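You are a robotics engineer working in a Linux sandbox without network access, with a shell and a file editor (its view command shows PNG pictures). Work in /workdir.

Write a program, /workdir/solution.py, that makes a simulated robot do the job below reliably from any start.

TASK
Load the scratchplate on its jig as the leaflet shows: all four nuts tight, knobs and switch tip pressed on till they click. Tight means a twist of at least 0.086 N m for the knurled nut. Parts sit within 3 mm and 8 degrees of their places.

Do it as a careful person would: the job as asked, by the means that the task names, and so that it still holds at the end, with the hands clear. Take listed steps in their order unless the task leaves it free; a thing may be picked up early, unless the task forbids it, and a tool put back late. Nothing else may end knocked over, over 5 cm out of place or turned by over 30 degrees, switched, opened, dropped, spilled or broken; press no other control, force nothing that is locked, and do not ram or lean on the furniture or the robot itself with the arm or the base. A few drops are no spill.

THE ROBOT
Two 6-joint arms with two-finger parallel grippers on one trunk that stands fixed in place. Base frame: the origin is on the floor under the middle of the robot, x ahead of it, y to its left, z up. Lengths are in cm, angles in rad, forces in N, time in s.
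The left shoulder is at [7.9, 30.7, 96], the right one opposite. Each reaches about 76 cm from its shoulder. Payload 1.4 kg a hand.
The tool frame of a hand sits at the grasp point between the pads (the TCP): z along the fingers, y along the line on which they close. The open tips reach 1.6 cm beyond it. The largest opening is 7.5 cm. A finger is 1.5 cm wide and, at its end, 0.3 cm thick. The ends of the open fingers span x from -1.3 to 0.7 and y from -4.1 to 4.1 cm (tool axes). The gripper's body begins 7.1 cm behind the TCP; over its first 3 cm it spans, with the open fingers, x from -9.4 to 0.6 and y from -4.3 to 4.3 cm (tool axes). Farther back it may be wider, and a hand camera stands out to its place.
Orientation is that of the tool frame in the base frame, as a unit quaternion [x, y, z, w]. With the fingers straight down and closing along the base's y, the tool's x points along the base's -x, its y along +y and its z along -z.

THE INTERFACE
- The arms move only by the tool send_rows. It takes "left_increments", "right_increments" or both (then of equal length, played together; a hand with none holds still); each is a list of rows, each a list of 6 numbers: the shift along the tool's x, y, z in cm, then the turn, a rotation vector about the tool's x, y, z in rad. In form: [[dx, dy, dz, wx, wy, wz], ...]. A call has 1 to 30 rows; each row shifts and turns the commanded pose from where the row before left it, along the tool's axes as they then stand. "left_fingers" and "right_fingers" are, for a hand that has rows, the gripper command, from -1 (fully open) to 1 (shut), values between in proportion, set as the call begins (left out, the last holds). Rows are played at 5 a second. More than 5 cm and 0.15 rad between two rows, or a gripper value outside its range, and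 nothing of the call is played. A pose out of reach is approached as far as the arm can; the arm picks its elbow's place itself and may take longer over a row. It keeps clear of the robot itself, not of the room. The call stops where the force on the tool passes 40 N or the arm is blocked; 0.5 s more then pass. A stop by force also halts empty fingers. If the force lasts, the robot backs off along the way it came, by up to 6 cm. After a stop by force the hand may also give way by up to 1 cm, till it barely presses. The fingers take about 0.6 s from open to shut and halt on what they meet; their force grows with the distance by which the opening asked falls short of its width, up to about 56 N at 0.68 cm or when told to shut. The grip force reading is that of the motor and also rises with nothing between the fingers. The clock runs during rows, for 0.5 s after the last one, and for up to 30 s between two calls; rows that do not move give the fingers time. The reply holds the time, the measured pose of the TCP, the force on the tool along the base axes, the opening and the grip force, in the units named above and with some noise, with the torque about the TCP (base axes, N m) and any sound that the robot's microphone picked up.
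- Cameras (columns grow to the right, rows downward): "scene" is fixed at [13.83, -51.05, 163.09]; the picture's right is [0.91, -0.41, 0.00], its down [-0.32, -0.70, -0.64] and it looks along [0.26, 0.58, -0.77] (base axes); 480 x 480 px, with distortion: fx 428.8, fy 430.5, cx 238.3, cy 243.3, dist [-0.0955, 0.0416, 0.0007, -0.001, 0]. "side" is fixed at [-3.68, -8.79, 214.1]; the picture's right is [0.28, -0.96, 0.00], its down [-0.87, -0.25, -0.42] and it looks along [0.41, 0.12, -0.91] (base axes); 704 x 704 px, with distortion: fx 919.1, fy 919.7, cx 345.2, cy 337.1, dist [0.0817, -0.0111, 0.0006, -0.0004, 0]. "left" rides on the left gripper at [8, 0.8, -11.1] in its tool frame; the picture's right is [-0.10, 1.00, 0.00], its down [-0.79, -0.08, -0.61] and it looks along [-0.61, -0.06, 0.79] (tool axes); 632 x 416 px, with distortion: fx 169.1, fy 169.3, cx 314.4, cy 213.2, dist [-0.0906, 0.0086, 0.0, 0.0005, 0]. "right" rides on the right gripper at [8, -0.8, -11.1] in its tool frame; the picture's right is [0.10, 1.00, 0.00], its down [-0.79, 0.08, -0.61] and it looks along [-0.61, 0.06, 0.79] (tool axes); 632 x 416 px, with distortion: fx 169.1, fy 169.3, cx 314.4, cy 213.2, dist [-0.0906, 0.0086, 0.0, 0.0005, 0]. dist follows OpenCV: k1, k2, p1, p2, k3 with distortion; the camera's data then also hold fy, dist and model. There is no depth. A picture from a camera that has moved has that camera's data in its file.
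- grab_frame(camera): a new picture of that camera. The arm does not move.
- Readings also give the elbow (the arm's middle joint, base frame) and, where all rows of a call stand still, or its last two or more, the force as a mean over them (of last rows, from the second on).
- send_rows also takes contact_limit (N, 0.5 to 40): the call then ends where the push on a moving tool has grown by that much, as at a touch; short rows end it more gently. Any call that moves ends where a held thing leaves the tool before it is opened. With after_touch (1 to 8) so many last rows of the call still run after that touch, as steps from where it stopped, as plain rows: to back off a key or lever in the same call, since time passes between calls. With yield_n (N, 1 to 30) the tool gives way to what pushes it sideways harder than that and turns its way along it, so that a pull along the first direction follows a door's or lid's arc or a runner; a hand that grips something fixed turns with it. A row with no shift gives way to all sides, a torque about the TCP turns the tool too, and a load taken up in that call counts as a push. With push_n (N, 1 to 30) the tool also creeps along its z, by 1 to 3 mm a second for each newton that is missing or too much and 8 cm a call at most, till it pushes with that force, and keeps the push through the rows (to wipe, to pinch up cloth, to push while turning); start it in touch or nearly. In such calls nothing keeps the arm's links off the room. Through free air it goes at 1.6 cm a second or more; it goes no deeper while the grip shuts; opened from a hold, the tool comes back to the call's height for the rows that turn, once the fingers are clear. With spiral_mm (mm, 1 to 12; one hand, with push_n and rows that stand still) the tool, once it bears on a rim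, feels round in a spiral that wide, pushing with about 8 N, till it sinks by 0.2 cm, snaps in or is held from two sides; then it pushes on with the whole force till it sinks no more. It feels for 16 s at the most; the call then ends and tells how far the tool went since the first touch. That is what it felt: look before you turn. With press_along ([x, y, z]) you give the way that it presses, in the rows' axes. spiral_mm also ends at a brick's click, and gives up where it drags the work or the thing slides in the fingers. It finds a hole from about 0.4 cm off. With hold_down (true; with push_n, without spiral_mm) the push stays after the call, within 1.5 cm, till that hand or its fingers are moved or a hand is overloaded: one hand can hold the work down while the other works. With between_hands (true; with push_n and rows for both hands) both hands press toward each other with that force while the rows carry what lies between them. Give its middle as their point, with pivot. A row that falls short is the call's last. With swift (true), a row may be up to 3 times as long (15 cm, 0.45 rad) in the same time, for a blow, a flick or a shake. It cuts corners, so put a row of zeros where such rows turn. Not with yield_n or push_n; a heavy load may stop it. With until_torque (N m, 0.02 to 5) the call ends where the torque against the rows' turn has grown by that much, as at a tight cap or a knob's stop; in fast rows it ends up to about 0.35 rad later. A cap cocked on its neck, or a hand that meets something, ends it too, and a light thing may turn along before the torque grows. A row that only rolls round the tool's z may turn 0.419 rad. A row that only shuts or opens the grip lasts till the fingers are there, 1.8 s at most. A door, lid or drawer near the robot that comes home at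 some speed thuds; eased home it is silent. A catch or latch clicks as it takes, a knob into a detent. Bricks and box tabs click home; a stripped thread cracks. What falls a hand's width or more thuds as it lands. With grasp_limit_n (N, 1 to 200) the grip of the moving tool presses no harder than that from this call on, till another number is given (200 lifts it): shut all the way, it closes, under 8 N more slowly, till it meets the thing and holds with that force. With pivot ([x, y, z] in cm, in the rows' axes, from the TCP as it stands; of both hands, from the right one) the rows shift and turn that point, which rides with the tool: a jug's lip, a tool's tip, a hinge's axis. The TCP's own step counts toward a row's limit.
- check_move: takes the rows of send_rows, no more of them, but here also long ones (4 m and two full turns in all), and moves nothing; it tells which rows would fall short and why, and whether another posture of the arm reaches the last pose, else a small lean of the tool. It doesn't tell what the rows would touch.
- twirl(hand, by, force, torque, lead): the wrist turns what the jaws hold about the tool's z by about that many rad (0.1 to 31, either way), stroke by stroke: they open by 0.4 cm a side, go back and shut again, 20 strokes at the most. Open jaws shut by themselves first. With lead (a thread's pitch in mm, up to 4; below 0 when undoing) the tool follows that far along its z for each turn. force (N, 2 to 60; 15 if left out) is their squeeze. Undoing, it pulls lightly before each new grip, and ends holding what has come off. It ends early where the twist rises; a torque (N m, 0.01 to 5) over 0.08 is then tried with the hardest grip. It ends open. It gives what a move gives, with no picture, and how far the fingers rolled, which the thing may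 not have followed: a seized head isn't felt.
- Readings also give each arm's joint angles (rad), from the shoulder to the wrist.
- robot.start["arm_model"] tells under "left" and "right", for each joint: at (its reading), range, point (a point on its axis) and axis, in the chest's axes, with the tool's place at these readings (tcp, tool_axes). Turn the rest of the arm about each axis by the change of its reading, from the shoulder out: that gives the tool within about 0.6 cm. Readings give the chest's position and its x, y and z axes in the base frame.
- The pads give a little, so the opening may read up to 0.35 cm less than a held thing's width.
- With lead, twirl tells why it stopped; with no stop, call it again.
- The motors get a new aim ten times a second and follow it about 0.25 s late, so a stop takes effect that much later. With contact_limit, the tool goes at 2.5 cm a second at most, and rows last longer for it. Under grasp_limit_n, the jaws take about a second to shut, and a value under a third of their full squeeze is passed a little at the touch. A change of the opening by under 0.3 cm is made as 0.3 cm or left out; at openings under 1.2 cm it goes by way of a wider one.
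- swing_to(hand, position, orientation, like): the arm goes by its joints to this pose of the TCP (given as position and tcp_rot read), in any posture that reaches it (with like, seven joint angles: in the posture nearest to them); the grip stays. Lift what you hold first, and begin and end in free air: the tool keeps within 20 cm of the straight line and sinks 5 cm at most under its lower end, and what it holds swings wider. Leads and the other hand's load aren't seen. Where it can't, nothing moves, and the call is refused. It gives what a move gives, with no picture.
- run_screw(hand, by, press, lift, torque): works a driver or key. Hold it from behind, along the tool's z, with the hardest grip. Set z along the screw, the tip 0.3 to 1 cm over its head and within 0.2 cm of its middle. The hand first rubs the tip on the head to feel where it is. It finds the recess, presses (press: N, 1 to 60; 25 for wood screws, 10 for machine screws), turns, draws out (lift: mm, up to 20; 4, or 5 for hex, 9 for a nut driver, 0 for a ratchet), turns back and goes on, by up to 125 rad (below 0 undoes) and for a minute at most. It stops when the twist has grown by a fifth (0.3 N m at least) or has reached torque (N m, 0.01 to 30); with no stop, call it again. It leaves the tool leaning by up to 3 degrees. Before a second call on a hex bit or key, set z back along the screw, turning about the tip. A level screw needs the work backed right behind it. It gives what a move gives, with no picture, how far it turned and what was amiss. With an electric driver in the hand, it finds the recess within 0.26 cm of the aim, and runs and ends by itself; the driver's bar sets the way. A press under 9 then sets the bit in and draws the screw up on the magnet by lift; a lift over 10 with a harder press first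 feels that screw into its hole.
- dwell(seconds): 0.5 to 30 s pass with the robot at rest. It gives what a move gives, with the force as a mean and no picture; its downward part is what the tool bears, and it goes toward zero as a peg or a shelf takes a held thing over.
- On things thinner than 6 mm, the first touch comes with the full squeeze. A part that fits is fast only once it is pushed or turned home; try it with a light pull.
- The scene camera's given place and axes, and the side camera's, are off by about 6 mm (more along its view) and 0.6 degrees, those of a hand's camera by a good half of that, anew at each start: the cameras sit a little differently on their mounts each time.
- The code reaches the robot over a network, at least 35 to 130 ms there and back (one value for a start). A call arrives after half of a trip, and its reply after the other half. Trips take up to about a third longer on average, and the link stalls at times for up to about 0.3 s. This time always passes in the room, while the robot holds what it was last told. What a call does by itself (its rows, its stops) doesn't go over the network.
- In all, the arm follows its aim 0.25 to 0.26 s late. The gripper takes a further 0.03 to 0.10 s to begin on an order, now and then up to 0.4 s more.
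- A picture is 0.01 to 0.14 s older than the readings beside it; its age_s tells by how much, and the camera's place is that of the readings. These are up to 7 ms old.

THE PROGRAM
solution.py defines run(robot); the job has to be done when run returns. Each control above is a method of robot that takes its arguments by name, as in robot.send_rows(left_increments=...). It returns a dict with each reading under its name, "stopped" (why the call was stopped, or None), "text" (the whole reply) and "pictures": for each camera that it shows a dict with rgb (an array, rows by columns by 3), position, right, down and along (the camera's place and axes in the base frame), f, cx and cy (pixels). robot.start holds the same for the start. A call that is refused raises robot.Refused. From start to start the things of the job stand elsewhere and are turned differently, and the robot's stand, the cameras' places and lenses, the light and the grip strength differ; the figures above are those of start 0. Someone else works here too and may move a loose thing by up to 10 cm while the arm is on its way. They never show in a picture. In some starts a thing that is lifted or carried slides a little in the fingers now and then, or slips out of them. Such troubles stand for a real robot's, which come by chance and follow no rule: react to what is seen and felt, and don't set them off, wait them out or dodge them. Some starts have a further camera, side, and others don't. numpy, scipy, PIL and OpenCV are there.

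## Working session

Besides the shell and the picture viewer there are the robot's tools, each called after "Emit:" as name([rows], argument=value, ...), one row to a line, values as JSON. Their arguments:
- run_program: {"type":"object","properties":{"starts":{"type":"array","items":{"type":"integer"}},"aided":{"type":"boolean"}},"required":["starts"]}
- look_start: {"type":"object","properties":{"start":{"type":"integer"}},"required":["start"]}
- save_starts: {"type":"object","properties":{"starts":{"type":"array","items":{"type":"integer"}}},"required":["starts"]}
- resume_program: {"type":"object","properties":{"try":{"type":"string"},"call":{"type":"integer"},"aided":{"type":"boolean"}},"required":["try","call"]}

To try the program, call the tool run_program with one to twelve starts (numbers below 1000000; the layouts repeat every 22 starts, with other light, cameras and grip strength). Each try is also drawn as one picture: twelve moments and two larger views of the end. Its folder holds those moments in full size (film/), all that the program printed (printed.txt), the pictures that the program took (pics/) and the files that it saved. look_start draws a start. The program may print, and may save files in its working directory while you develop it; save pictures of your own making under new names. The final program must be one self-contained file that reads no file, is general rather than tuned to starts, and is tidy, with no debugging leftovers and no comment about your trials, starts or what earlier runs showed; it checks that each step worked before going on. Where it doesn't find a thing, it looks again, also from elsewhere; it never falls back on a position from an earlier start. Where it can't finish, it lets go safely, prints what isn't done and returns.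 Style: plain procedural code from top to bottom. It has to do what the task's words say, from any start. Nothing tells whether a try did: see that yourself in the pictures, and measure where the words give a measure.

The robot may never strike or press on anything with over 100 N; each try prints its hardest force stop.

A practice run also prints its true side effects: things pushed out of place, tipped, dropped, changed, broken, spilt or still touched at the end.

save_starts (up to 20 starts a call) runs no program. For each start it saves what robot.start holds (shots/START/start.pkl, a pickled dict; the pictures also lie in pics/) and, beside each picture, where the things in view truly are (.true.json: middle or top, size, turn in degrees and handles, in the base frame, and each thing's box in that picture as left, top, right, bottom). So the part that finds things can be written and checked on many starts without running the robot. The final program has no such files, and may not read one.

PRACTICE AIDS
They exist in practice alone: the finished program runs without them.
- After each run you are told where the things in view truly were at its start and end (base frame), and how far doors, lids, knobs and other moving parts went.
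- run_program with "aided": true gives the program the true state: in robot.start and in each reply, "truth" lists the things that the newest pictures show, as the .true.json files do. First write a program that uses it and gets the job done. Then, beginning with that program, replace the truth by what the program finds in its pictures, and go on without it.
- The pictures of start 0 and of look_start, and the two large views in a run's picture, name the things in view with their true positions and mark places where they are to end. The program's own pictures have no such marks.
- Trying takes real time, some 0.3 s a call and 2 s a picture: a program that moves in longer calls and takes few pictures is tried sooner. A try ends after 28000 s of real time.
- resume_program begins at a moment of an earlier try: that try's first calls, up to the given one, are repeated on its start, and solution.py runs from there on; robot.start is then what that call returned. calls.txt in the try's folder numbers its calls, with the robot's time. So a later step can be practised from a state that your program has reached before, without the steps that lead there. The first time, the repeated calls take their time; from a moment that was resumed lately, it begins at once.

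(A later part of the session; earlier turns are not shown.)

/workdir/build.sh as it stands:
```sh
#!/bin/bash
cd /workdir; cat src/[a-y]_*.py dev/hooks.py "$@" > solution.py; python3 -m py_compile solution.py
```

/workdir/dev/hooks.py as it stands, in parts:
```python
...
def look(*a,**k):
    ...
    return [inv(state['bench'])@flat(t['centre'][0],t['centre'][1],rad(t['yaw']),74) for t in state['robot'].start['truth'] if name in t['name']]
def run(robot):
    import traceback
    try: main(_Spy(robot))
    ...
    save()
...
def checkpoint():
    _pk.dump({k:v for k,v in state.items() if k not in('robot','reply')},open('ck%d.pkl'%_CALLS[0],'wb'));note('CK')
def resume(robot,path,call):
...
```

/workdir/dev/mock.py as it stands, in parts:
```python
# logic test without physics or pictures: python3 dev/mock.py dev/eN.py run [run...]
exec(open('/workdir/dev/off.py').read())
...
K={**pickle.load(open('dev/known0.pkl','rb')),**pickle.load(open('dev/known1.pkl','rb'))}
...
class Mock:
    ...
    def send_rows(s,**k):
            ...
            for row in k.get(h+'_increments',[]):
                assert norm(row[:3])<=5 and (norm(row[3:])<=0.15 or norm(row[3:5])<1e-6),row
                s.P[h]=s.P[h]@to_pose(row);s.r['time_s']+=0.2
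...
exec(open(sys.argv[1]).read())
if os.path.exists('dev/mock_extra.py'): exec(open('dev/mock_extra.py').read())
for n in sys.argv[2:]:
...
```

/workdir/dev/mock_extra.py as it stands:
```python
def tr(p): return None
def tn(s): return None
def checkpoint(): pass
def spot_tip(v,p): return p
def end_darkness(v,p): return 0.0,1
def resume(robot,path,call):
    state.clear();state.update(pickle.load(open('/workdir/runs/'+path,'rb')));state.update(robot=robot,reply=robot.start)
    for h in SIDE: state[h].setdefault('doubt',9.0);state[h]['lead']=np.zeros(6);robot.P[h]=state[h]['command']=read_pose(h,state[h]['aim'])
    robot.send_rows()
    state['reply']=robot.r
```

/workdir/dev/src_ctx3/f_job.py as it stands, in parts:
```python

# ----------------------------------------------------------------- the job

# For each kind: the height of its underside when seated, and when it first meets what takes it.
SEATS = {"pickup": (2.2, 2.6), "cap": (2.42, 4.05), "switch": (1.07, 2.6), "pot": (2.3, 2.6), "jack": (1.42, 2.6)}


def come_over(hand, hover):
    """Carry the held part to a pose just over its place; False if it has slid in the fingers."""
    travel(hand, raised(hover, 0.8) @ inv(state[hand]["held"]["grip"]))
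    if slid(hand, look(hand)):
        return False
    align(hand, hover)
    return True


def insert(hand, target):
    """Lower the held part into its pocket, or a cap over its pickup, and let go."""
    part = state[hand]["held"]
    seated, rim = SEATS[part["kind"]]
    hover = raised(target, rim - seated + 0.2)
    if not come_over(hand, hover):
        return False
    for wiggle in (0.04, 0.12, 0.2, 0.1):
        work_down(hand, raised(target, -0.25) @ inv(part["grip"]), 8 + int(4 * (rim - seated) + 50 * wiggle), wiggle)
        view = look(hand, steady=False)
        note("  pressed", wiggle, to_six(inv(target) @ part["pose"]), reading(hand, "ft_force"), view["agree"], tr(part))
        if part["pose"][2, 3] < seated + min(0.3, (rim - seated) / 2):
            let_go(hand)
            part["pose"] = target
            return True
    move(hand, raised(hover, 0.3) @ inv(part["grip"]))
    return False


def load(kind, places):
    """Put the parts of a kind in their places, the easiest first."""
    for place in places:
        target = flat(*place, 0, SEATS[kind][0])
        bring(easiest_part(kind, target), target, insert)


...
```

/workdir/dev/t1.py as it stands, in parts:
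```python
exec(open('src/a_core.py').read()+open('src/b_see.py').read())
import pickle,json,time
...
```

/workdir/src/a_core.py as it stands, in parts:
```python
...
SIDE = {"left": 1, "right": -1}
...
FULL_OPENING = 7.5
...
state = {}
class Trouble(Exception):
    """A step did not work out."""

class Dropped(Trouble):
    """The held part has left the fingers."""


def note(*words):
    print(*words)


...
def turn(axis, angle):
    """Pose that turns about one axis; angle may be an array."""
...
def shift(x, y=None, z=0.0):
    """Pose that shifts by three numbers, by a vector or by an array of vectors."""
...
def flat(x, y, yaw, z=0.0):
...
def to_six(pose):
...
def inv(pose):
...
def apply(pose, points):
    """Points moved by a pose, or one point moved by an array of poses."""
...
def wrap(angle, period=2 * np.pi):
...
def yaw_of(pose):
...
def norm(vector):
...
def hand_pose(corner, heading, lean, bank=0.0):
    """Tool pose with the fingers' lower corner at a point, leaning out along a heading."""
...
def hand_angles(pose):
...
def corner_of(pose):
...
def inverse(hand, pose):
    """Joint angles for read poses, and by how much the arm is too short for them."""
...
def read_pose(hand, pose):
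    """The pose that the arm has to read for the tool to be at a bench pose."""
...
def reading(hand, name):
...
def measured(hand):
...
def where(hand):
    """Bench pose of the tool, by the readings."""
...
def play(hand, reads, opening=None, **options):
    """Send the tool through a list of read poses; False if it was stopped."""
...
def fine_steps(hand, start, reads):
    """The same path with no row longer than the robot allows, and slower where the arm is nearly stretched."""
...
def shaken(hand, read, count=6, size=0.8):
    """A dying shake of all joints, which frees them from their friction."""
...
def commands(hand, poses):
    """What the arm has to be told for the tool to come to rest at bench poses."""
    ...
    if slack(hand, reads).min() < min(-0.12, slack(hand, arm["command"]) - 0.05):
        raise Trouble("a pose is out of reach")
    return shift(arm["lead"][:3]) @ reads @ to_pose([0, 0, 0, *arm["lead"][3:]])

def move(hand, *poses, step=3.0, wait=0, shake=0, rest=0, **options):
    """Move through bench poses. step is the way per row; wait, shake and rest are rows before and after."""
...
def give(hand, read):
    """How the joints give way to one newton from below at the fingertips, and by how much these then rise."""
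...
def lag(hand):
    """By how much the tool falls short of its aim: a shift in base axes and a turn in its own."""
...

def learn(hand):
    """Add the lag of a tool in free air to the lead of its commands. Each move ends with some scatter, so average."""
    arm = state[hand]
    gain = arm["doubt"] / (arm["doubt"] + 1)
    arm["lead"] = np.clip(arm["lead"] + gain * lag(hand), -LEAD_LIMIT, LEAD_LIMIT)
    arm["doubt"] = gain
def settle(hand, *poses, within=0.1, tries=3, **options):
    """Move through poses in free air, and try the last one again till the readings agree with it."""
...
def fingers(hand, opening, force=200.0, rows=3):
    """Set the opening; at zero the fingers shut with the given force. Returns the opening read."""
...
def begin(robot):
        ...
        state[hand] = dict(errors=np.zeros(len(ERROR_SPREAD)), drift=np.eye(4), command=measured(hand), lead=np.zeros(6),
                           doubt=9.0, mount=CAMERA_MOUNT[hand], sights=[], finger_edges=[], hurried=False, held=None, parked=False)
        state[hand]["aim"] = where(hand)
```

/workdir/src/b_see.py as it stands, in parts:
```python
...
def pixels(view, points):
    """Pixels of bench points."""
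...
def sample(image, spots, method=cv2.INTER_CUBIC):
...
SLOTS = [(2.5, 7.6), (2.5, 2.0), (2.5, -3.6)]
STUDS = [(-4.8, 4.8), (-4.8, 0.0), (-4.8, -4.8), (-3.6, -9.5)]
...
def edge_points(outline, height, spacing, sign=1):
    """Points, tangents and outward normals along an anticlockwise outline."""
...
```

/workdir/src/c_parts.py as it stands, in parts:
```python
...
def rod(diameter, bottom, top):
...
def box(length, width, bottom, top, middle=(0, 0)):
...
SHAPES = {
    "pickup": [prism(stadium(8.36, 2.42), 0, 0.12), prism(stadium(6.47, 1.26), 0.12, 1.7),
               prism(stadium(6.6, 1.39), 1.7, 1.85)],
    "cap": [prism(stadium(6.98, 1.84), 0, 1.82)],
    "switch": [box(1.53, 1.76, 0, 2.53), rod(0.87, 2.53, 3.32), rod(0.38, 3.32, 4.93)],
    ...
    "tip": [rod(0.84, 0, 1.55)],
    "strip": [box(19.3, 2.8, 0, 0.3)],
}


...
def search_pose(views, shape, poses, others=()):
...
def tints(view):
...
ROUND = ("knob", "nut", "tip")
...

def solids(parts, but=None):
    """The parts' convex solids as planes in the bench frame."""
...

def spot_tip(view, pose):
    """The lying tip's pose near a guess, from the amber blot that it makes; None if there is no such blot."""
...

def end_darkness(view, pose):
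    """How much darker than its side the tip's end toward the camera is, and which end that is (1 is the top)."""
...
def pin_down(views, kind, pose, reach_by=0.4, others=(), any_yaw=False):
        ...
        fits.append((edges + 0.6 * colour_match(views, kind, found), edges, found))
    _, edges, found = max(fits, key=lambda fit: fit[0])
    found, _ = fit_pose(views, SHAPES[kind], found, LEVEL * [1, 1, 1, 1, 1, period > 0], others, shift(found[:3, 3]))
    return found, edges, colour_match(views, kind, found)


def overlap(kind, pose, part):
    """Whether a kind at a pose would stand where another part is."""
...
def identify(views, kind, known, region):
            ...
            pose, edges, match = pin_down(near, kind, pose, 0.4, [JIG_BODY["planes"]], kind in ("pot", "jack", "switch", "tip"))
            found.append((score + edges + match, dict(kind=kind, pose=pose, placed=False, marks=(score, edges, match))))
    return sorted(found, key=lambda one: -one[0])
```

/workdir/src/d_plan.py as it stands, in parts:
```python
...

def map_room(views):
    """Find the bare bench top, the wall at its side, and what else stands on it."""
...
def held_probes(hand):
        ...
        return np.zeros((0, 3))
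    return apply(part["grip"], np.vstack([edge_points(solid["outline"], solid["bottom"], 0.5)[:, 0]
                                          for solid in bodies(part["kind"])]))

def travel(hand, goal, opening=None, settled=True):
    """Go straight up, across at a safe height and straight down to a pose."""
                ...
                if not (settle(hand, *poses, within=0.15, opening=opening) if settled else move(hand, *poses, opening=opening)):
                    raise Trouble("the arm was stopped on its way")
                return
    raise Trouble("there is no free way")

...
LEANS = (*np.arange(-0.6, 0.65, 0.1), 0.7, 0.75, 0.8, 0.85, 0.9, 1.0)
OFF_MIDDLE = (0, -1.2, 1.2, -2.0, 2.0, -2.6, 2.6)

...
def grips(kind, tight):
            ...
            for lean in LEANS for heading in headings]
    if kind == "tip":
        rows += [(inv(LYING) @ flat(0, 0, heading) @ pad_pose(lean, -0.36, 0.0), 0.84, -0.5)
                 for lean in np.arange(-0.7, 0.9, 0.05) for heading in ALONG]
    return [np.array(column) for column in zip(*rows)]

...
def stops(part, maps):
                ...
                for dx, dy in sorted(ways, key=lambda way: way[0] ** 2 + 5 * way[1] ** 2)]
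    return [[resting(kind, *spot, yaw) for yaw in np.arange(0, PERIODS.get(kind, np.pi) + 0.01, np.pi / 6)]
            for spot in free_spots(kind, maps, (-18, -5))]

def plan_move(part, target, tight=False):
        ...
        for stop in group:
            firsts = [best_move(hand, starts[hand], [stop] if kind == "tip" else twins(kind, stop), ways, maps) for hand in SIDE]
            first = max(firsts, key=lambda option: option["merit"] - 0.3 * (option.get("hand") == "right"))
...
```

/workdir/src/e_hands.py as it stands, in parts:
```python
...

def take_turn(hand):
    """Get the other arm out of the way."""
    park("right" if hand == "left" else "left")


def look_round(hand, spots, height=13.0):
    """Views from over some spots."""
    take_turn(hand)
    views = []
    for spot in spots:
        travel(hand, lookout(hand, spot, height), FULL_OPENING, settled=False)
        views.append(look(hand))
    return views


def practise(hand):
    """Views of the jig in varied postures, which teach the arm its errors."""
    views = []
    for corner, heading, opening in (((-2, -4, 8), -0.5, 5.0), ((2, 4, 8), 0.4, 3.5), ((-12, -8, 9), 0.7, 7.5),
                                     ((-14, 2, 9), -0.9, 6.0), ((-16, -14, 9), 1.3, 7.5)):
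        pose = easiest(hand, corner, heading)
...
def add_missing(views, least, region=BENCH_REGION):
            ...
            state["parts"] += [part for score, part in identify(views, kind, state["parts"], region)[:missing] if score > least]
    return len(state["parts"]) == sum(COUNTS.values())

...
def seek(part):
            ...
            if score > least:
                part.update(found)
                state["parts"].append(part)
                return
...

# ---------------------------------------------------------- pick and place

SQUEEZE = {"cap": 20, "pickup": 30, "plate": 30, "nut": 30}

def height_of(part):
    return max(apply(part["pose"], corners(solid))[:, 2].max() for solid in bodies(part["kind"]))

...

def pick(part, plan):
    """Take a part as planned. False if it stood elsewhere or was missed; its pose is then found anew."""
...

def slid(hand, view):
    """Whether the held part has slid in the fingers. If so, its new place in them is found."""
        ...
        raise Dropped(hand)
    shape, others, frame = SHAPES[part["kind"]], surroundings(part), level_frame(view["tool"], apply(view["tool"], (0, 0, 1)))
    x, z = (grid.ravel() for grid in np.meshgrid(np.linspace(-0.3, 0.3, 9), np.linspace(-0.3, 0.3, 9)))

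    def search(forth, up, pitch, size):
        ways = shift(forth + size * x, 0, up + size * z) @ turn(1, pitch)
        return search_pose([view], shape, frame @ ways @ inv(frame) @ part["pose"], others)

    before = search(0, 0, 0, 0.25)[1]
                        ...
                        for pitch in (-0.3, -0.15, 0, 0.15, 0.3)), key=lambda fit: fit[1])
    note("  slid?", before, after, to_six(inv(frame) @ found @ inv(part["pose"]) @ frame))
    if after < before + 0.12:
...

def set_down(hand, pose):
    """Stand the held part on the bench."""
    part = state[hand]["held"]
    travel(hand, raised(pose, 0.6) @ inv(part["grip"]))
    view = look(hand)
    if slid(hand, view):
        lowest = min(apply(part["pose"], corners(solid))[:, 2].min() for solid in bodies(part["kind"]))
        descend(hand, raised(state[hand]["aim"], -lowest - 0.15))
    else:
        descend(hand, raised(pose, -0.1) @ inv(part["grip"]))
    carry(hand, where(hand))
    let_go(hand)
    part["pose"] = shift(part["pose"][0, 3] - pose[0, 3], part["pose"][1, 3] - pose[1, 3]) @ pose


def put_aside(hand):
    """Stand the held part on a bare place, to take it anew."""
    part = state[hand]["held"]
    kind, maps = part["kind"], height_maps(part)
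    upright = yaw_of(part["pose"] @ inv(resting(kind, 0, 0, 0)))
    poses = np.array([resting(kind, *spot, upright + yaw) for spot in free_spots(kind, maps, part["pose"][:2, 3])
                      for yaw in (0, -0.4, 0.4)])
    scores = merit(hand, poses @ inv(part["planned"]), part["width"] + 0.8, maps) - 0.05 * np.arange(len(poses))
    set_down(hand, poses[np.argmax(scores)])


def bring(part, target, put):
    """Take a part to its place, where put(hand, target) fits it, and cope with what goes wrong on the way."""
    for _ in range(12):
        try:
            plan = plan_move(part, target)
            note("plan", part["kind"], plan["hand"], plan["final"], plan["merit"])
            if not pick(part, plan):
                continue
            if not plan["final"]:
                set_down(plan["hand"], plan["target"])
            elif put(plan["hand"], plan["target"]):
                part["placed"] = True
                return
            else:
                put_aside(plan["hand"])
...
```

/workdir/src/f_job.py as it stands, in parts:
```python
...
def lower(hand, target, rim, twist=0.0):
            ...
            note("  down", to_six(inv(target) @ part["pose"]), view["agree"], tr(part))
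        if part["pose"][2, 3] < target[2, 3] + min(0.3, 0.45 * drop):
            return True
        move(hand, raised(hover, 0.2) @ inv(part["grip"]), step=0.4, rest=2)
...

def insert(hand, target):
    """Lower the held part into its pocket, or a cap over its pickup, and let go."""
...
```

```bash
cd /workdir && cp -r src dev/src_ctx4 && python3 - <<'EOF'
def sub(p,a,b,n=1):
    s=open(p).read();assert a in s,(p,a[:60]);open(p,'w').write(s.replace(a,b) if n==0 else s.replace(a,b,n))
def cut(p,a,b,new):
    s=open(p).read();i=s.index(a);j=s.index(b,i) if b else len(s);open(p,'w').write(s[:i]+new+s[j:])
A,C,D,E='src/a_core.py','src/c_parts.py','src/d_plan.py','src/e_hands.py'
sub(A,'''class Dropped(Trouble):
    """The held part has left the fingers."""
''','''class Dropped(Trouble):
    """The held part has left the fingers."""


class Blocked(Trouble):
    """The arm could not go where it was to go."""
''')
sub(A,'raise Trouble("a pose is out of reach")','raise Blocked("a pose is out of reach")')
sub(A,'''def learn(hand):
    """Add the lag of a tool in free air to the lead of its commands. Each move ends with some scatter, so average."""
    arm = state[hand]
    gain = arm["doubt"] / (arm["doubt"] + 1)
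''','''def learn(hand, most=1.0):
    """Add the lag of a tool in free air to the lead of its commands. Each move ends with some scatter, so average."""
    arm = state[hand]
    gain = min(most, arm["doubt"] / (arm["doubt"] + 1))
''')
sub(D,'raise Trouble("the arm was stopped on its way")','raise Blocked("the arm was stopped on its way")')
sub(D,'raise Trouble("there is no free way")','raise Blocked("there is no free way")')
sub(C,'''    "strip": [box(19.3, 2.8, 0, 0.3)],
''','''    "strip": [box(19.3, 2.8, 0, 0.3)],
    "peg": [rod(1.2, 0, 2.0)],
''')
cut(C,'def spot_tip(','def end_darkness','''def amber_blot(view, point):
    """The tip's blot near a point: the eye, the ray to its middle, and its long axis. None if there is none."""
    eye = view["pose"][:3, 3]
    across = np.linalg.svd((point - eye)[None])[2][1:]
    grid = np.stack(np.meshgrid(*[np.arange(-2.6, 2.6, 0.05)] * 2), -1)
    _, redness, blueness = np.moveaxis(sample(tints(view), pixels(view, point + grid @ across), cv2.INTER_LINEAR), -1, 0)
    count, labels = cv2.connectedComponents(((redness > 0.36) & (blueness < -0.42)).astype(np.uint8))
    blots = [blot for blot in (grid[labels == k] for k in range(1, count)) if 220 < len(blot) < 950]
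    if not blots:
        return None
    blot = min(blots, key=lambda blot: norm(blot.mean(0)))
    ray, (spreads, axes) = point + blot.mean(0) @ across - eye, np.linalg.eigh(np.cov(blot.T))
    return eye, ray / norm(ray), axes[:, 1] @ across * (1 - spreads[0] / spreads[1])


def fit_tip(views, pose):
    """The tip's pose near a guess, standing or lying, and how far its blots are from that in the worst view."""
    middle = apply(pose, (0, 0, 0.78))
    blots = [amber_blot(view, middle) for view in views]
    if any(blot is None for blot in blots):
        return pose, np.inf
    eyes, rays, axes = (np.array(column) for column in zip(*blots))
    across, normals = np.eye(3) - rays[:, :, None] * rays[:, None], np.cross(rays, axes)
    way = np.linalg.eigh(normals[:, :2].T @ normals[:, :2])[1][:, 0]
    way = way * np.copysign(1, way @ pose[:2, 2])
    fits = []
    for height, stance in ((0.78, turn(1, np.pi * (pose[2, 2] < -0.8)) @ shift(0, 0, -0.78)), (0.42, LYING)):
        z = support(middle) + height
        x, y = np.linalg.solve(across.sum(0)[:2, :2], np.einsum("nij,nj->i", across, eyes - [0, 0, z])[:2])
        found = flat(x, y, np.arctan2(way[1], way[0]), z) @ stance
        misses = np.linalg.norm(np.einsum("nij,nj->ni", across, eyes - [x, y, z]), axis=1)
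        fits.append((found, float(np.hypot(misses, 0.7 * normals @ found[:3, 2]).max())))
    return min(fits, key=lambda fit: fit[1])


''')
sub(C,'''def solids(parts, but=None):''','''def points_of(kind, pose):
    return apply(pose, np.vstack([corners(solid) for solid in bodies(kind)]))


def grounded(kind, pose, height=0.0):
    """The pose moved up or down till its lowest point is at a height."""
    return shift(0, 0, height - points_of(kind, pose)[:, 2].min()) @ pose


def upright(part):
    return part["pose"][2, 2] > 0.8


def solids(parts, but=None):''')
sub(D,'''def map_room(views):''','''def support(point):
    """The height of the level top under a point."""
    return float(paint([part for part in state["parts"] if part["kind"] in ("plate", "strip")])[cells(np.asarray(point))])


def map_room(views):''')
cut(D,'''    return apply(part["grip"], np.vstack([edge_points''','def travel(','''    return apply(part["grip"], np.vstack([edge_points(solid["outline"], height, 0.5)[:, 0] for solid in bodies(part["kind"])
                                          for height in (solid["bottom"], solid["top"])]))


''')
cut(D,'''    if kind == "tip":
        rows +=''','''    return [np.array(column) for column in zip(*rows)]''','')
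sub(D,'[stop] if kind == "tip" else twins(kind, stop)','twins(kind, stop)')
sub(D,'''    return [[resting(kind, *spot, yaw) for yaw in np.arange(0, PERIODS.get(kind, np.pi) + 0.01, np.pi / 6)]
            for spot in free_spots(kind, maps, (-18, -5))]''','''    yaws = (0.0,) if kind in ROUND else np.arange(0, PERIODS.get(kind, np.pi) - 0.01, np.pi / 6)
    return [[flat(*spot, yaw) for yaw in yaws] for spot in free_spots(kind, maps, HANDY)]''')
sub(D,'''OFF_MIDDLE =''','''HANDY = (-18, -5)
OFF_MIDDLE =''')
open(D,'a').write('''

def plan_righting(part):
    """The next move for a fallen part: nearly a quarter turn toward upright, or to a place where there is room for that."""
    kind, pose, maps = part["kind"], part["pose"], height_maps(part)
    body = corners(max(bodies(kind), key=lambda solid: ConvexHull(corners(solid)).volume))
    middle, top = apply(pose, body.mean(0)), pose[:3, 2] if pose[2, 2] > -0.8 else pose[:3, 1]
    lying = grounded(kind, turn(2, -np.arctan2(top[1], top[0])) @ shift(-middle) @ pose)
    standing = grounded(kind, turn(1, -1.3) @ lying, 0.05)
    contact, width = apply(lying, body.mean(0))[2], np.ptp(apply(lying, body)[:, 1])
    rows = [(inv(lying) @ flat(x, 0, heading) @ pad_pose(lean, max(0.06, contact - 0.55), contact), width,
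             -2 * x - 0.5 * abs(lean - 0.15) - 4 * max(0, -0.45 - lean))
            for x in (0, 0.2, 0.4) for heading in ALONG for lean in np.arange(-0.65, 0.9, 0.05)]
    ways, yaws = [np.array(column) for column in zip(*rows)], np.arange(12) * np.pi / 6

    def best(starts, targets):
        return max((best_move(hand, starts[hand], targets, ways, maps) for hand in SIDE),
                   key=lambda option: option["merit"] - 0.7 * (option.get("hand") == "right"))

    spots = free_spots(kind, maps, HANDY)[:6]
    starts = {hand: approaches(hand, None, pose, ways, maps) for hand in SIDE}
    plan = best(starts, [flat(*spot, yaw) @ standing for spot in spots for yaw in yaws])
    for spot in spots:
        for stop in flat(*spot, yaws) @ lying if plan["merit"] < -3.5 else ():
            first = best(starts, [stop])
            if first["merit"] - 1.5 > plan["merit"]:
                onward = best({hand: approaches(hand, None, stop, ways, maps) for hand in SIDE}, flat(*spot, yaws) @ standing)
                if min(first["merit"], onward["merit"]) - 1.5 > plan["merit"]:
                    plan = dict(first, merit=min(first["merit"], onward["merit"]) - 1.5)
    if not np.isfinite(plan["merit"]):
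        raise Trouble("no way was found to stand the %s up" % kind)
    return dict(plan, final=False)
''')
sub(C,'''    _, edges, found = max(fits, key=lambda fit: fit[0])
''','''    _, edges, found = max(fits, key=lambda fit: fit[0])
    if kind == "pot":
        found, edges = search_pose(views, SHAPES[kind], nudges(found, 0.05, 3, np.linspace(-0.32, 0.32, 17)), others)
''')
EOF
grep -n "search_pose\|yaw" dev/t15.py | head -20
```

```text
12:        Q,e=search_pose([v],SHAPES[kind],nudges(G,0.5,11))
13:        Q,e=max((search_pose([v],SHAPES[kind],nudges(Q@turn(2,y),0.12,5)) for y in np.arange(-.3,.31,.04)),key=lambda f:f[1])
16:    R=np.array(R);print(name,len(R),'med',np.median(R,0),'mad',1.48*np.median(abs(R-np.median(R,0)),0),'yaw',np.sort(R[:,2]).round(0)[[0,1,2,3,-4,-3,-2,-1]])
```

```bash
cd /workdir && python3 - <<'EOF'
def sub(p,a,b,n=1):
    s=open(p).read();assert a in s,(p,a[:60]);open(p,'w').write(s.replace(a,b) if n==0 else s.replace(a,b,n))
def cut(p,a,b,new):
    s=open(p).read();i=s.index(a);j=s.index(b,i) if b else len(s);open(p,'w').write(s[:i]+new+s[j:])
A,C,D,E,F='src/a_core.py','src/c_parts.py','src/d_plan.py','src/e_hands.py','src/f_job.py'
sub(C,'''        found, edges = search_pose(views, SHAPES[kind], nudges(found, 0.05, 3, np.linspace(-0.32, 0.32, 17)), others)
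''','''        found, edges = max((search_pose(views, SHAPES[kind], nudges(found @ turn(2, yaw), 0.12, 5), others)
                            for yaw in np.linspace(-0.28, 0.28, 15)), key=lambda fit: fit[1])
''')
sub(C,'''def overlap(kind, pose, part):''','''def fit_plate(views, pose, pivot):
    """The plate's pose near a guess, from which it may have slid and tipped about a frame, and how well its edges fit."""
    shape, others = SHAPES["plate"], solids([part for part in state["parts"] if part["kind"] != "plate"])

    def refined(guess):
        for spans in ((4, 3), (2, 1.5, 1.5)):
            guess, fit = fit_pose(views, shape, guess, np.array([0.3, 0.3, 0.4, 0.05, 0.05, 0.03]), others, None, spans)
        return guess, fit

    best = refined(pose)
    if best[1] < 0.55:
        x, y, z = (grid.ravel() for grid in np.meshgrid(np.linspace(-1.4, 1.4, 15), (-0.2, 0, 0.2), np.linspace(-1.4, 1.4, 15)))
        guesses = [search_pose(views, shape, pivot @ shift(x, y, z) @ turn(1, pitch) @ turn(0, roll) @ inv(pivot) @ pose, others)
                   for pitch in np.linspace(-0.54, 0.54, 37) for roll in ((-0.05, 0, 0.05) if abs(pitch) < 0.25 else (0,))]
        fits = [refined(guess) for guess, _ in sorted(guesses, key=lambda guess: -guess[1])[:6]]
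        best = max(fits + [best], key=lambda fit: fit[1])
    return best


def overlap(kind, pose, part):''')
cut(E,'def take_turn(hand):','def practise(','''def take_turn(hand):
    """Get the other arm out of the way. The right one is calibrated when it is first needed."""
    park("right" if hand == "left" else "left")
    if hand == "right" and not state[hand]["practised"]:
        state[hand]["practised"] = True
        look_round(hand, LOOKOUTS[hand][:2])
        practise(hand)


def look_round(hand, spots, height=13.0):
    """Views from over some spots."""
    take_turn(hand)
    views = []
    for spot in spots:
        travel(hand, lookout(hand, spot, height), FULL_OPENING, settled=False)
        views.append(look(hand))
    return views


''')
sub(A,'''hurried=False, held=None, parked=False)''','''hurried=False, held=None,
                           parked=False, practised=False)''')
sub(E,'''    return len(state["parts"]) == sum(COUNTS.values())''','''    return all(len(of_kind(kind)) == count for kind, count in COUNTS.items())''')
sub(E,'''                part.update(found)
''','''                part.update(found, views=[])
''')
sub(C,'''placed=False, marks=''','''placed=False, views=[], marks=''')
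sub(E,'''# ---------------------------------------------------------- pick and place
''','''def inspect_tip(tip):
    """Find from two sides how the switch tip lies or stands, and which of its ends is the open one."""
    for _ in range(4):
        middle, axis = apply(tip["pose"], (0, 0, 0.78)), tip["pose"][:3, 2]
        along = np.arctan2(axis[1], axis[0]) if abs(axis[2]) < 0.8 else outward("left", middle) + 0.75 * np.pi
        views, ends = [], []
        for hand, quarters in (("left", (0, 2)), ("right", (0, 2)), ("left", (1, 3)), ("right", (1, 3))):
            for quarter in quarters if hand == "left" or not ends or quarters[0] else ():
                pose = vantage(hand, middle, along + quarter * np.pi / 2) if len(views) < 2 else None
                if pose is not None and quarter not in ends:
                    take_turn(hand)
                    travel(hand, pose, FULL_OPENING, settled=False)
                    views.append(look(hand))
                    ends.append(quarter)
        tip["pose"], miss = fit_tip(views, tip["pose"]) if len(views) > 1 else (tip["pose"], np.inf)
        axis = tip["pose"][:3, 2]
        rays = [view["pose"][:3, 3] - middle for view in views]
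        end_on = [end_darkness(view, tip["pose"]) for view, ray in zip(views, rays) if abs(ray @ axis) > 0.48 * norm(ray)]
        note("tip", ends, miss, apply(tip["pose"], (0, 0, 0.78)), axis, end_on)
        if miss < 0.3 and end_on:
            if sum(end * (darkness - 0.7 + 0.4 * abs(axis[2])) for darkness, end in end_on) > 0:
                tip["pose"] = tip["pose"] @ shift(0, 0, 1.56) @ turn(0, np.pi)
            tip["views"] = views
            return
        if miss > 0.6:
            seek(tip)
    raise Trouble("the switch tip could not be made out")


# ---------------------------------------------------------- pick and place
''')
sub(E,'SQUEEZE = {"cap": 20, "pickup": 30, "plate": 30, "nut": 30}','SQUEEZE = {"cap": 20, "pickup": 30, "plate": 40, "nut": 30, "switch": 30}')
sub(E,'''    return max(apply(part["pose"], corners(solid))[:, 2].max() for solid in bodies(part["kind"]))''','''    return points_of(part["kind"], part["pose"])[:, 2].max()''')
cut(E,'def pick(part, plan):','def slid(','''def find_again(part, view):
    """Correct a loose part's pose by a close view; False if the part has to be planned for anew."""
    kind, before = part["kind"], part["pose"]
    if kind == "tip":
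        part["pose"], miss = fit_tip(part["views"] + [view] * 3, before)
        note("  tip", miss, to_six(inv(before) @ part["pose"]))
        if miss > 0.35 or part["pose"][:3, 2] @ before[:3, 2] < 0.9:
            part.update(pose=before, views=[])
        return bool(part["views"])
    found, edges, colours = pin_down([view], kind, before, 0.7, surroundings(part))
    note("  fit", edges, colours, to_six(inv(before) @ found), view["agree"])
    if edges + colours < 0.6:
        seek(part)
        return False
    part["pose"] = found
    return norm(found[:3, 3] - before[:3, 3]) < 0.5


def pick(part, plan):
    """Take a part as planned. False if it stood elsewhere or was missed; its pose is then found anew."""
    hand, kind = plan["hand"], part["kind"]
    take_turn(hand)
    tool = part["pose"] @ plan["approach"]
    above = height_of(part) + 0.9 - corner_of(tool)[2]
    travel(hand, raised(tool, above), plan["opening"])
    note("pick", kind, hand, hand_angles(tool))
    if not find_again(part, look(hand)):
        return False
    found = part["pose"]
    tool = found @ plan["approach"]
    move(hand, raised(tool, above - 0.3), tool, step=0.7, shake=6)
    blocked = lag(hand)[2] < -0.3
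    width = 0.0 if blocked else fingers(hand, 0, SQUEEZE.get(kind, 45))
    note("  lag", lag(hand), "width", width, plan["width"], reading(hand, "finger_force"), tr(part))
    crosswise = kind == "switch" and upright(part) and min(width, plan["width"]) > 1.35 and (width > 1.59) != (plan["width"] > 1.6)
    if crosswise or not -0.45 < width - plan["width"] < 0.2:
        fingers(hand, plan["opening"])
        move(hand, raised(tool, above))
        part.update(pose=found @ turn(2, crosswise * np.pi / 2), views=[], misses=part.get("misses", 0) + 1)
        if part["misses"] % 2 == 0 and not crosswise:
            seek(part)
        return False
    state[hand]["held"] = part
    if kind == "nut" and 1.0 < found[2, 3] < 2.0:
        state["parts"].append(dict(kind="peg", pose=shift(*found[:2, 3]), placed=True))
    part.update(grip=inv(where(hand)) @ found, planned=inv(plan["grip"]), width=width, placed=False, views=[], home=found)
    view = look(hand, steady=False)
    guess = view["tool"] @ inv(plan["grip"])
    if np.allclose(plan["grip"][:3, :3], plan["approach"][:3, :3]):
        guess = raised(guess, found[2, 3] - guess[2, 3])
        guess[:3, :3] = found[:3, :3]
        along = level_frame(view["tool"], found[:3, 3])[:3, 0]
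        guess[:3, 3] += along * ((found[:3, 3] - guess[:3, 3]) @ along)
    part["grip"] = inv(view["tool"]) @ guess
    if kind != "tip":
        fit = refit_held(hand, view, (0.15, 0.04, 0.03, 0.005, 0.01, 0.04 * (kind not in ROUND)), guess)
        note("  held", fit, to_six(part["grip"] @ plan["grip"]), view["agree"])
    return True


''')
sub(E,'''    shape, others, frame = SHAPES[part["kind"]], surroundings(part), level_frame(view["tool"], apply(view["tool"], (0, 0, 1)))
''','''    shape, others, frame = SHAPES[part["kind"]], surroundings(part), level_frame(view["tool"], apply(view["tool"], (0, 0, 1)))
    if part["kind"] == "plate":
        before, (part["pose"], fit) = part["pose"], fit_plate([view], part["pose"], frame)
        part["grip"] = inv(view["tool"]) @ part["pose"]
        note("  plate slid?", fit, to_six(inv(before) @ part["pose"]), tr(part))
        return fit < 0.4 or norm(to_six(inv(before) @ part["pose"]) * [1, 1, 1, 5, 5, 5]) > 0.9
''')
sub(E,'''    note("  slid?", before, after, to_six(inv(frame) @ found @ inv(part["pose"]) @ frame))''','''    note("  slid?", before, after, to_six(inv(frame) @ found @ inv(part["pose"]) @ frame), part["pose"][:3, 3], tr(part))''')
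cut(E,'def set_down(hand, pose):',None,'''def set_down(hand, pose):
    """Let the held part down at a pose on the bench."""
    part = state[hand]["held"]
    kind = part["kind"]
    travel(hand, raised(pose, 0.6) @ inv(part["grip"]))
    if slid(hand, look(hand)):
        descend(hand, raised(state[hand]["aim"], points_of(kind, pose)[:, 2].min() - points_of(kind, part["pose"])[:, 2].min() - 0.15))
    else:
        descend(hand, raised(pose, -0.1) @ inv(part["grip"]))
    carry(hand, where(hand))
    let_go(hand)
    middle = points_of(kind, part["pose"]).mean(0)
    if pose[2, 2] > 0.8:
        pose = flat(0, 0, yaw_of(pose), 1.2 * (kind == "plate"))
    part["pose"] = shift(*(middle - points_of(kind, pose).mean(0))[:2]) @ pose


def put_aside(hand):
    """Put the held part down to take it anew: the plate on its stand, the others on a bare place."""
    part = state[hand]["held"]
    kind, maps = part["kind"], height_maps(part)
    level = grounded(kind, shift(*-part["home"][:2, 3]) @ part["home"])
    poses = np.array([part["home"]] if kind == "plate" else [flat(*spot, yaw) @ level for yaw in np.arange(12) * np.pi / 6
                                                             for spot in free_spots(kind, maps, HANDY)])
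    tools = poses @ inv(part["planned"])
    angles = np.array([hand_angles(tool)[0] - outward(hand, tool[:3, 3]) for tool in tools])
    scores = merit(hand, tools, part["width"] + 0.8, maps) - 0.04 * np.linalg.norm(poses[:, :2, 3] - HANDY, axis=1)
    set_down(hand, poses[np.argmax(scores - 0.3 * abs(wrap(angles)))])


def back_off():
    """After an arm was blocked, lift it a little."""
    for hand in SIDE:
        if not state[hand]["parked"]:
            play(hand, [shift(0, 0, up) @ state[hand]["command"] for up in (1.0, 2.0, 3.0, 3.0)])
            state[hand]["aim"] = where(hand)


def bring(part, target, put):
    """Take a part to its place, where put(hand, target) fits it, and cope with what goes wrong on the way."""
    for _ in range(16):
        try:
            for hand in SIDE:
                if state[hand]["held"]:
                    put_aside(hand)
            if not any(one is part for one in state["parts"]):
                seek(part)
            if part["kind"] == "tip" and not part["views"]:
                inspect_tip(part)
            plan = plan_move(part, target) if upright(part) else plan_righting(part)
            note("plan", part["kind"], plan["hand"], plan["final"], plan["merit"])
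            if not pick(part, plan):
                continue
            if not plan["final"]:
                set_down(plan["hand"], plan["target"])
            elif put(plan["hand"], plan["target"]):
                part["placed"] = True
                return
        except Dropped as dropped:
            hand = dropped.args[0]
            carry(hand, where(hand))
            note("DROPPED", part["kind"], part["pose"][:3, 3], tr(part))
            state[hand]["held"] = None
            state["parts"] = [one for one in state["parts"] if one is not part]
        except Blocked as blocked:
            note("BLOCKED", blocked)
            back_off()
    raise Trouble("the %s could not be put in its place" % part["kind"])
''')
sub(F,'''        if part["pose"][2, 3] < target[2, 3] + min(0.3, 0.45 * drop):
            return True''','''        if part["pose"][2, 3] < target[2, 3] + min(0.3, 0.45 * drop) and misfit(part, target)[0] < 0.35:
            return True''')
cut(F,'def insert(hand, target):',None,'''def sits(hand, part, target):
    """Whether a part that was let go is down in its place. If it is caught higher up, its pose is corrected."""
    view, shape, others = look(hand), SHAPES[part["kind"]], surroundings(part)
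    size = abs(points_of(part["kind"], np.eye(4))).max(0)
    seated = search_pose([view], shape, nudges(target, 0.08, 5), others)[1]
    poses = [target @ shift(0, 0, lift) @ turn(axis, share * min(lift / size[1 - axis], 0.3))
             for lift in (0.2, 0.3, 0.45, 0.6, 0.9, 1.2, 1.6) for axis, share in ((0, 0), (0, -1), (0, 1), (1, -1), (1, 1))
             if lift < SEATS[part["kind"]][1] - target[2, 3] + 0.1]
    found, caught = max((search_pose([view], shape, nudges(pose, 0.08, 5), others) for pose in poses), key=lambda fit: fit[1])
    note("  sits?", seated, caught, to_six(inv(target) @ found), tr(part))
    part["pose"] = target if caught < seated + 0.08 else found
    return caught < seated + 0.08


def insert(hand, target):
    """Lower the held part into its pocket, or a cap over its pickup, and let go."""
    part = state[hand]["held"]
    if not lower(hand, target, *SEATS[part["kind"]][1:]):
        return False
    let_go(hand)
    return sits(hand, part, target)


def easiest_part(kind, target):
    """The loose part of a kind that is easiest to bring to a target. If none is known, it is looked for."""
    def ease(part):
        try:
            return plan_move(part, target)["merit"]
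        except Trouble:
            return -np.inf

    loose = of_kind(kind, False) or [dict(kind=kind, pose=shift(*HANDY), placed=False)]
    return max(loose, key=ease) if len(loose) > 1 else loose[0]


def load(kind, place, height, put):
    """Put a part of a kind in one of its places."""
    target = flat(*place, 0, height)
    bring(easiest_part(kind, target), target, put)


# --------------------------------------------------------------- the plate

PLATE_TOP = 3.85
CAP_TOP = 4.24
HOLE_MIDDLES = np.c_[STUDS + SLOTS, np.zeros(7)]


def thread_plate(hand, target):
    """Lower the held plate over the shafts till the fingertips are just over the caps; False if it has slid too far."""
    plate = state[hand]["held"]
    travel(hand, raised(target, 3.1) @ inv(plate["grip"]))
    for _ in range(14):
        view = look(hand)
        plate["pose"], fit = fit_plate([view], plate["pose"], level_frame(view["tool"], apply(view["tool"], (0, 0, 1))))
        plate["grip"] = inv(view["tool"]) @ plate["pose"]
        level = target @ inv(plate["grip"])
        last = np.clip(CAP_TOP + 0.08 - apply(level, PAD)[:, 2].min() + target[2, 3], 4.55, 5.3)
        holes = apply(plate["pose"], HOLE_MIDDLES[:3])
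        aside, highest = np.linalg.norm((holes - HOLE_MIDDLES[:3])[:, :2], axis=1).max(), holes[:, 2].max()
        note("  plate", fit, to_six(inv(target) @ plate["pose"]), aside, last, view["agree"], tr(plate))
        if fit < 0.42 or merit(hand, raised(level, last - target[2, 3] + 0.5)[None], plate["width"], height_maps(plate))[0] < -9:
            return False
        if highest < min(last + 0.25, 5.45) and aside < 0.3:
            return True
        if highest < 5.55 and aside < 0.3:
            descend(hand, raised(level, last - target[2, 3]), 0.02)
        elif highest > 6.0 and aside < 0.1 and plate["pose"][2, 2] > 0.9995:
            descend(hand, raised(level, 5.3 - target[2, 3]), 0.02)
        else:
            settle(hand, raised(state[hand]["aim"], max(0, 6.15 - plate["pose"][2, 3])), raised(level, 6.15 - target[2, 3]),
                   step=0.5, within=0.06, tries=2)
    return False


def fingertips_on(hand, point):
    """The most upright pose in which the open fingers stand on the plate to both sides of a point."""
    leans = np.arange(0.1, 0.95, 0.05)
    poses = hand_pose(point, 0.0, leans)
    return poses[np.argmax(merit(hand, raised(poses, 0.1), 5.3, height_maps(of_kind("plate")[0])) - leans)]


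def lay_plate(hand, target):
    """Put the plate on, and work it down over the bushings and the caps with the fingertips."""
    plate = state[hand]["held"]
    if not thread_plate(hand, target):
        return False
    let_go(hand)
    plate["pose"] = raised(target, 0.35)
    state["ground"] = np.maximum(state["ground"], np.float32(1.3) * state["stand"])
    spots = np.array([(-2.2, 2.0, 0), (-2.2, -3.6, 0), (2.5, 2.0, 0)])
    for attempt in range(8):
        travel(hand, fingertips_on(hand, (-4.0, 0, 7.2)), 5.3)
        plate["pose"], fit = fit_plate([look(hand)], plate["pose"], plate["pose"])
        rises = apply(plate["pose"], HOLE_MIDDLES)[:, 2] - target[2, 3]
        note("  laid", fit, to_six(inv(target) @ plate["pose"]), rises.max(), tr(plate))
        if fit > 0.45 and rises.max() < 0.22 and misfit(plate, target)[0] < 0.25:
            plate["pose"] = target
            return True
        spot = spots[np.argsort(-apply(plate["pose"], spots)[:, 2])[attempt // 2 % 3]]
        touch = apply(plate["pose"] if fit > 0.45 else raised(target, 0.5), spot + [0, 0, 0.25])
        tool = fingertips_on(hand, [*spot[:2], touch[2]])
        on_plate = shift(*(touch - spot)[:2]) @ tool
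        travel(hand, raised(on_plate, 0.5))
        glide(hand, [raised(on_plate, 0.2), on_plate, on_plate, on_plate, tool, tool], [0, 0, 0.3, 0.4, 0.4, 0.4], 0.5)
        rub(hand, tool, spot, PLATE_TOP + 0.08, ((0.06, 0.12), (0.1, 0.17, 0.24, 0.12))[attempt % 2], 0.012)
        move(hand, raised(tool, 0.7), step=0.4)
    raise Trouble("the plate does not go down")
''')
open('src/g_fasten.py','w').write('''

# ---------------------------------------------------- nuts, knobs and tip

BUSHING_TOPS = (4.32, 4.32, 4.32, 4.45)
SHAFT_TOPS = (5.96, 5.72, 5.72, 4.75)
PITCH = 0.075
NUT_TWIST = 0.15
NUT_OPENING = 2.4


def stud_at(target):
    return int(np.argmin([norm(target[:2, 3] - stud) for stud in STUDS]))


def free_arc(hand, stud, tool, maps):
    """The first and last heading of the widest clockwise arc round a stud that a tool pose about the origin can follow."""
    headings = outward(hand, stud) + np.arange(1.8, -1.81, -0.1)
    poses = flat(*stud, headings) @ tool
    elbows = inverse(hand, read_pose(hand, poses))[0][:, 2]
    free = (arm_room(hand, poses) > 0.1) & (elbows > 0.72) & (clearance(raised(poses, 0.15), NUT_OPENING + 0.3, maps) > 0)
    runs = [run for run in np.split(np.arange(len(free)), np.flatnonzero(np.diff(free)) + 1) if free[run[0]]]
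    run = max(runs, key=len, default=[18])
    spare = max(0, len(run) - 25) // 2
    return headings[run[spare]], headings[run[-1 - spare]]


def nut_arc(hand, stud):
    """A tool pose about the origin for turning a nut, as upright as the reach allows, and the ends of its arc."""
    maps, options = height_maps(), []
    for lean in np.arange(0.1, 0.8, 0.05):
        tool = pad_pose(lean, PLATE_TOP + 0.02, PLATE_TOP + 0.4)
        first, last = free_arc(hand, stud, tool, maps)
        options.append((np.log(first - last + 0.01) - 2.5 * lean, tool, first, last))
    _, tool, first, last = max(options, key=lambda option: option[0])
    if first - last < 0.3:
        raise Trouble("a nut is out of reach")
    return tool, first, last


def swing(hand, stud, tool, heading, step, wait, shake=0, **options):
    """Turn the hand round a stud to a heading, by step a row and after some rows of waiting; returns how far it got."""
    arm = state[hand]
    start = heading + wrap(hand_angles(arm["aim"])[0] - heading)
    headings = np.r_[[start] * wait, np.linspace(start, heading, int(abs(heading - start) / step) + 2)[1:]]
    poses = flat(*stud, headings) @ tool
    reads = list(commands(hand, poses))
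    if step < 0.15:
        reads = fine_steps(hand, arm["command"], reads)
    arm["aim"] = poses[-1]
    play(hand, reads + (shaken(hand, reads[-1], shake, 0.6) if shake else []), swift=step > 0.15, **options)
    return abs(wrap(hand_angles(arm["aim"])[0] - start))


def has_nut(hand):
    return abs(reading(hand, "gripper_width") - 1.48) < 0.2


def run_down(hand, stud, tool, first, last, height):
    """Run a nut nearly down from a height, in quick strokes with a light grip; False if the fingers keep missing it."""
    misses = 0
    while height > PLATE_TOP + 0.05 and misses < 3:
        level = raised(tool, max(0.08, height - PLATE_TOP - 0.2))
        angle = swing(hand, stud, level, last, 0.3, 1, opening=1.25, grasp_limit_n=200)
        misses = 0 if has_nut(hand) else misses + 1
        height -= has_nut(hand) * angle * PITCH / (2 * np.pi)
        ended = lag(hand)[:3], reading(hand, "gripper_width"), reading(hand, "finger_force"), reading(hand, "wrist_torque")[2]
        swing(hand, stud, level, first, 0.3, 1, 3, opening=NUT_OPENING)
        note("    run", height, *ended, lag(hand)[:3])
        learn(hand, 0.4)
    return misses < 3


def tighten(hand, stud, tool, first, last):
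    """Turn a nut on with a hard grip, till twice in a row the twist passes what is asked for."""
    firm = misses = 0
    for _ in range(24):
        angle = swing(hand, stud, tool, max(last, first - 1.6), 0.14, 4, opening=0, grasp_limit_n=50, until_torque=NUT_TWIST)
        resists = "torque" in (state["reply"]["stopped"] or "") or reading(hand, "wrist_torque")[2] > NUT_TWIST + 0.15
        firm, misses = ((firm + 1) * resists, 0) if has_nut(hand) else (firm, misses + 1)
        note("    tighten", angle, resists, reading(hand, "gripper_width"), reading(hand, "wrist_torque")[2], lag(hand)[:3])
        if firm == 2 or misses == 4:
            break
        swing(hand, stud, raised(tool, 0.04), first, 0.28, 3, 4, opening=NUT_OPENING, grasp_limit_n=200)
    fingers(hand, NUT_OPENING, rows=4)
    return firm == 2


def nut_height(hand, nut, stud):
    """How high on its stud the nut is seen, and how well its edges fit there."""
    view = look(hand)
    pose, fit = max((search_pose([view], SHAPES["nut"], nudges(shift(*stud, z), 0.05, 3), surroundings(nut))
                     for z in np.arange(PLATE_TOP - 0.1, 4.6, 0.05)), key=lambda found: found[1])
    note("  nut at", pose[2, 3], fit, view["agree"], tr(nut))
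    return pose[2, 3], fit


def screw_on(hand, target):
    """Set the held nut on its bushing, start it, run it down and tighten it."""
    nut, index = state[hand]["held"], stud_at(target)
    stud, top = STUDS[index], BUSHING_TOPS[index]
    tool = inv(nut["grip"])
    tool = turn(2, -hand_angles(tool)[0]) @ shift(0, 0, top) @ tool
    first, last = free_arc(hand, stud, tool, height_maps(nut))
    if first > last:
        target = flat(*stud, yaw_of(turn(2, first) @ tool @ nut["grip"]), top)
    if not lower(hand, target, SHAFT_TOPS[index]):
        return False
    if first > last:
        swing(hand, stud, raised(tool, -0.15), last, 0.12, 0)
    let_go(hand)
    nut["pose"] = target
    tool, first, last = nut_arc(hand, stud)
    note("  arc", hand_angles(tool), first, last)
    height = top - 0.02
    for _ in range(3):
        start = flat(*stud, first) @ tool
        travel(hand, raised(start, 1.6), NUT_OPENING)
        nut_height(hand, nut, stud)
        settle(hand, raised(start, 0.3), within=0.08)
        tight = run_down(hand, stud, tool, first, last, height) and tighten(hand, stud, tool, first, last)
        move(hand, raised(state[hand]["aim"], 1.6), step=0.6, rest=2)
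        height, fit = nut_height(hand, nut, stud)
        if tight:
            nut["pose"] = shift(*stud, PLATE_TOP)
            return True
        if fit < 0.2:
            break
    state["parts"] = [part for part in state["parts"] if part is not nut]
    return False


def press_on(hand, target):
    """Put the held knob or tip on its shaft and press, harder and harder, till it clicks."""
    part, state["heard"] = state[hand]["held"], []
    if not lower(hand, target, SHAFT_TOPS[stud_at(target)]):
        return False
    tool, rise = target @ inv(part["grip"]), give(hand, measured(hand))[1]
    for force in range(5, 33, 3):
        clicked = any("snap" in sound or "click" in sound for sound in state["heard"])
        carry(hand, where(hand))
        if clicked or misfit(part, target)[0] > 0.5:
            break
        glide(hand, [tool] * 2, force * rise, 0.4)
        note("    press", force, lag(hand)[:3], reading(hand, "ft_force"))
    if not any("snap" in sound or "click" in sound for sound in state["heard"]):
        move(hand, where(hand), raised(where(hand), 2.0), step=0.5)
        return False
    let_go(hand)
    part["pose"] = raised(target, -0.1)
    look(hand)
    note("  pressed on", tr(part))
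    return True
''')
open('src/h_run.py','w').write('''

# ----------------------------------------------------------------- the job

# The leaflet's steps in their order: the kind of part, its place, its height there, and how it is fitted.
STEPS = ([("pickup", slot, SEATS["pickup"][0], insert) for slot in SLOTS]
         + [("cap", slot, SEATS["cap"][0], insert) for slot in SLOTS]
         + [(kind, STUDS[k], SEATS[kind][0], insert) for kind, k in (("pot", 1), ("pot", 2), ("jack", 3), ("switch", 0))]
         + [("plate", (0, 0), POST_TOP, lay_plate)]
         + [("nut", stud, top, screw_on) for stud, top in zip(STUDS, BUSHING_TOPS)]
         + [("tip", STUDS[0], 5.35, press_on), ("knob", STUDS[1], 4.6, press_on), ("knob", STUDS[2], 4.6, press_on)])


def withdraw():
    """Put down what is still held, and take both arms away."""
    for hand in SIDE:
        for action in ([put_aside] if state[hand]["held"] else []) + [park]:
            try:
                action(hand)
            except (Trouble, state["robot"].Refused):
                if state[hand]["held"]:
                    fingers(hand, state[hand]["held"]["width"] + 1.0)
                    state[hand]["held"] = None
                back_off()


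def run(robot):
    begin(robot)
    done = 0
    try:
        survey()
        for step in STEPS:
            load(*step)
            done += 1
            checkpoint(step[0])
        print("The scratchplate is loaded.")
    except (Trouble, robot.Refused) as trouble:
        print("Stopped because %s. Not done: %s." % (trouble, ", ".join(step[0] for step in STEPS[done:])))
    withdraw()
''')
h=open('dev/hooks.py').read()
h=h.replace('''def run(robot):
    import traceback''','''main=run
def run(robot):
    import traceback''').replace('''def checkpoint():''','''def checkpoint(w=''):''').replace("note('CK')","note('CK',w)")
h=h.replace("for h in SIDE: state[h].setdefault('doubt',9.0)","""for h in SIDE: state[h].setdefault('doubt',9.0);state[h].setdefault('practised',bool(state[h]['sights']))
    for p in state['parts']: p.setdefault('views',[])""")
h=h.replace("{k:v for k,v in state.items() if k not in('robot','reply')}","dict({k:v for k,v in state.items() if k not in('robot','reply')},parts=[dict(p,views=[]) for p in state['parts']])")
open('dev/hooks.py','w').write(h)
open('dev/empty.py','w').write('')
open('dev/mock_extra.py','w').write('''def tr(p): return None
def checkpoint(w=''): print('  ',w,'%.0f'%state['reply']['time_s'],end='')
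def fit_tip(v,p): return p,0.1
def end_darkness(v,p): return (0.0,1) if v['pose'][:3,3]@p[:3,2]>p[:3,3]@p[:3,2] else (1.2,-1)
def fit_plate(v,p,piv):
    return (p if state['left']['held'] or state['right']['held'] or not state.setdefault('nrub',0) else shift(0,0,3.6)),0.7
_rub=rub
def rub(*a): state['nrub']=1;return _rub(*a)
_sw=swing
def swing(hand,*a,**k):
    state['mock_width']=1.5;x=_sw(hand,*a,**k)
    if 'until_torque' in k: state['reply']['stopped']='torque'
    return x
_gl=glide
def glide(hand,poses,depths=0.0,shake=0.8):
    x=_gl(hand,poses,0.0*np.array(depths),shake)
    if np.max(depths)>1: state['heard'].append('snap')
    return x
def add_missing(*a,**k):
    state['parts']=copy.deepcopy(K[RUN])
    for p in state['parts']:
        p['views']=[]
        if p['kind']=='nut': p['pose'][2,3]=1.32
    return True
if 'main' not in globals(): main=run
''')
m=open('dev/mock.py').read()
m=m.replace("assert norm(row[:3])<=5 and (norm(row[3:])<=0.15 or norm(row[3:5])<1e-6),row","f=3 if k.get('swift') else 1;assert norm(row[:3])<=5*f and (norm(row[3:])<=0.15*f or norm(row[3:5])<1e-6),row")
open('dev/mock.py','w').write(m)
EOF
python3 dev/mock.py dev/empty.py 35 30 2>&1 | tail -30
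```

```text
== 35 [64. 22.]
   pickup 56   pickup 78   pickup 103   cap 129   cap 158   cap 210   pot 234   pot 281   jack 350   switch 376Stopped because the plate could not be put in its place. Not done: plate, nut, nut, nut, nut, tip, knob, knob.
   calls 274 pics 139 robot 632s cpu 108s
== 30 [50. 28.]
   pickup 57   pickup 81   pickup 108   cap 137   cap 163   cap 194   pot 216   pot 238   jack 264   switch 290Stopped because the plate could not be put in its place. Not done: plate, nut, nut, nut, nut, tip, knob, knob.
   calls 242 pics 126 robot 542s cpu 202s
```

```bash
cd /workdir && cat > dev/m1.py <<'EOF'
def main(robot):
    begin(robot);survey()
    n=int(os.environ.get('N',10))
    for kind,place,z,put in STEPS[:n]:
        p=of_kind(kind,False)[0];p.update(pose=flat(*place,0,z),placed=True)
    try:
        for step in STEPS[n:]: load(*step);checkpoint(step[0])
    except Trouble as t: print(t)
    withdraw()
EOF
V=1 python3 dev/mock.py dev/m1.py 30 2>&1 | head -12
```

```text
== 30 [50. 28.]
    plan plate left False -10.11
    pick plate left [-0.126  0.6   -0.   ]
      fit 0.8 0.8 [ 0. -0.  0.  0.  0.  0.] 0
      lag [-0.  0.  0. -0.  0. -0.] width 3.58 3.68 0.2 None
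      held 0.9 [ 0. -0. -0. -0.  0. -0.] 0
      plate slid? 0.7 [ 0.  0.  0.  0. -0. -0.] None
    plan plate left False -10.11
    pick plate left [0.  0.6 0. ]
      fit 0.8 0.8 [0. 0. 0. 0. 0. 0.] 0
      lag [ 0.  0.  0.  0. -0.  0.] width 3.58 3.68 0.2 None
      held 0.9 [-0.  0.  0.  0. -0.  0.] 0
```

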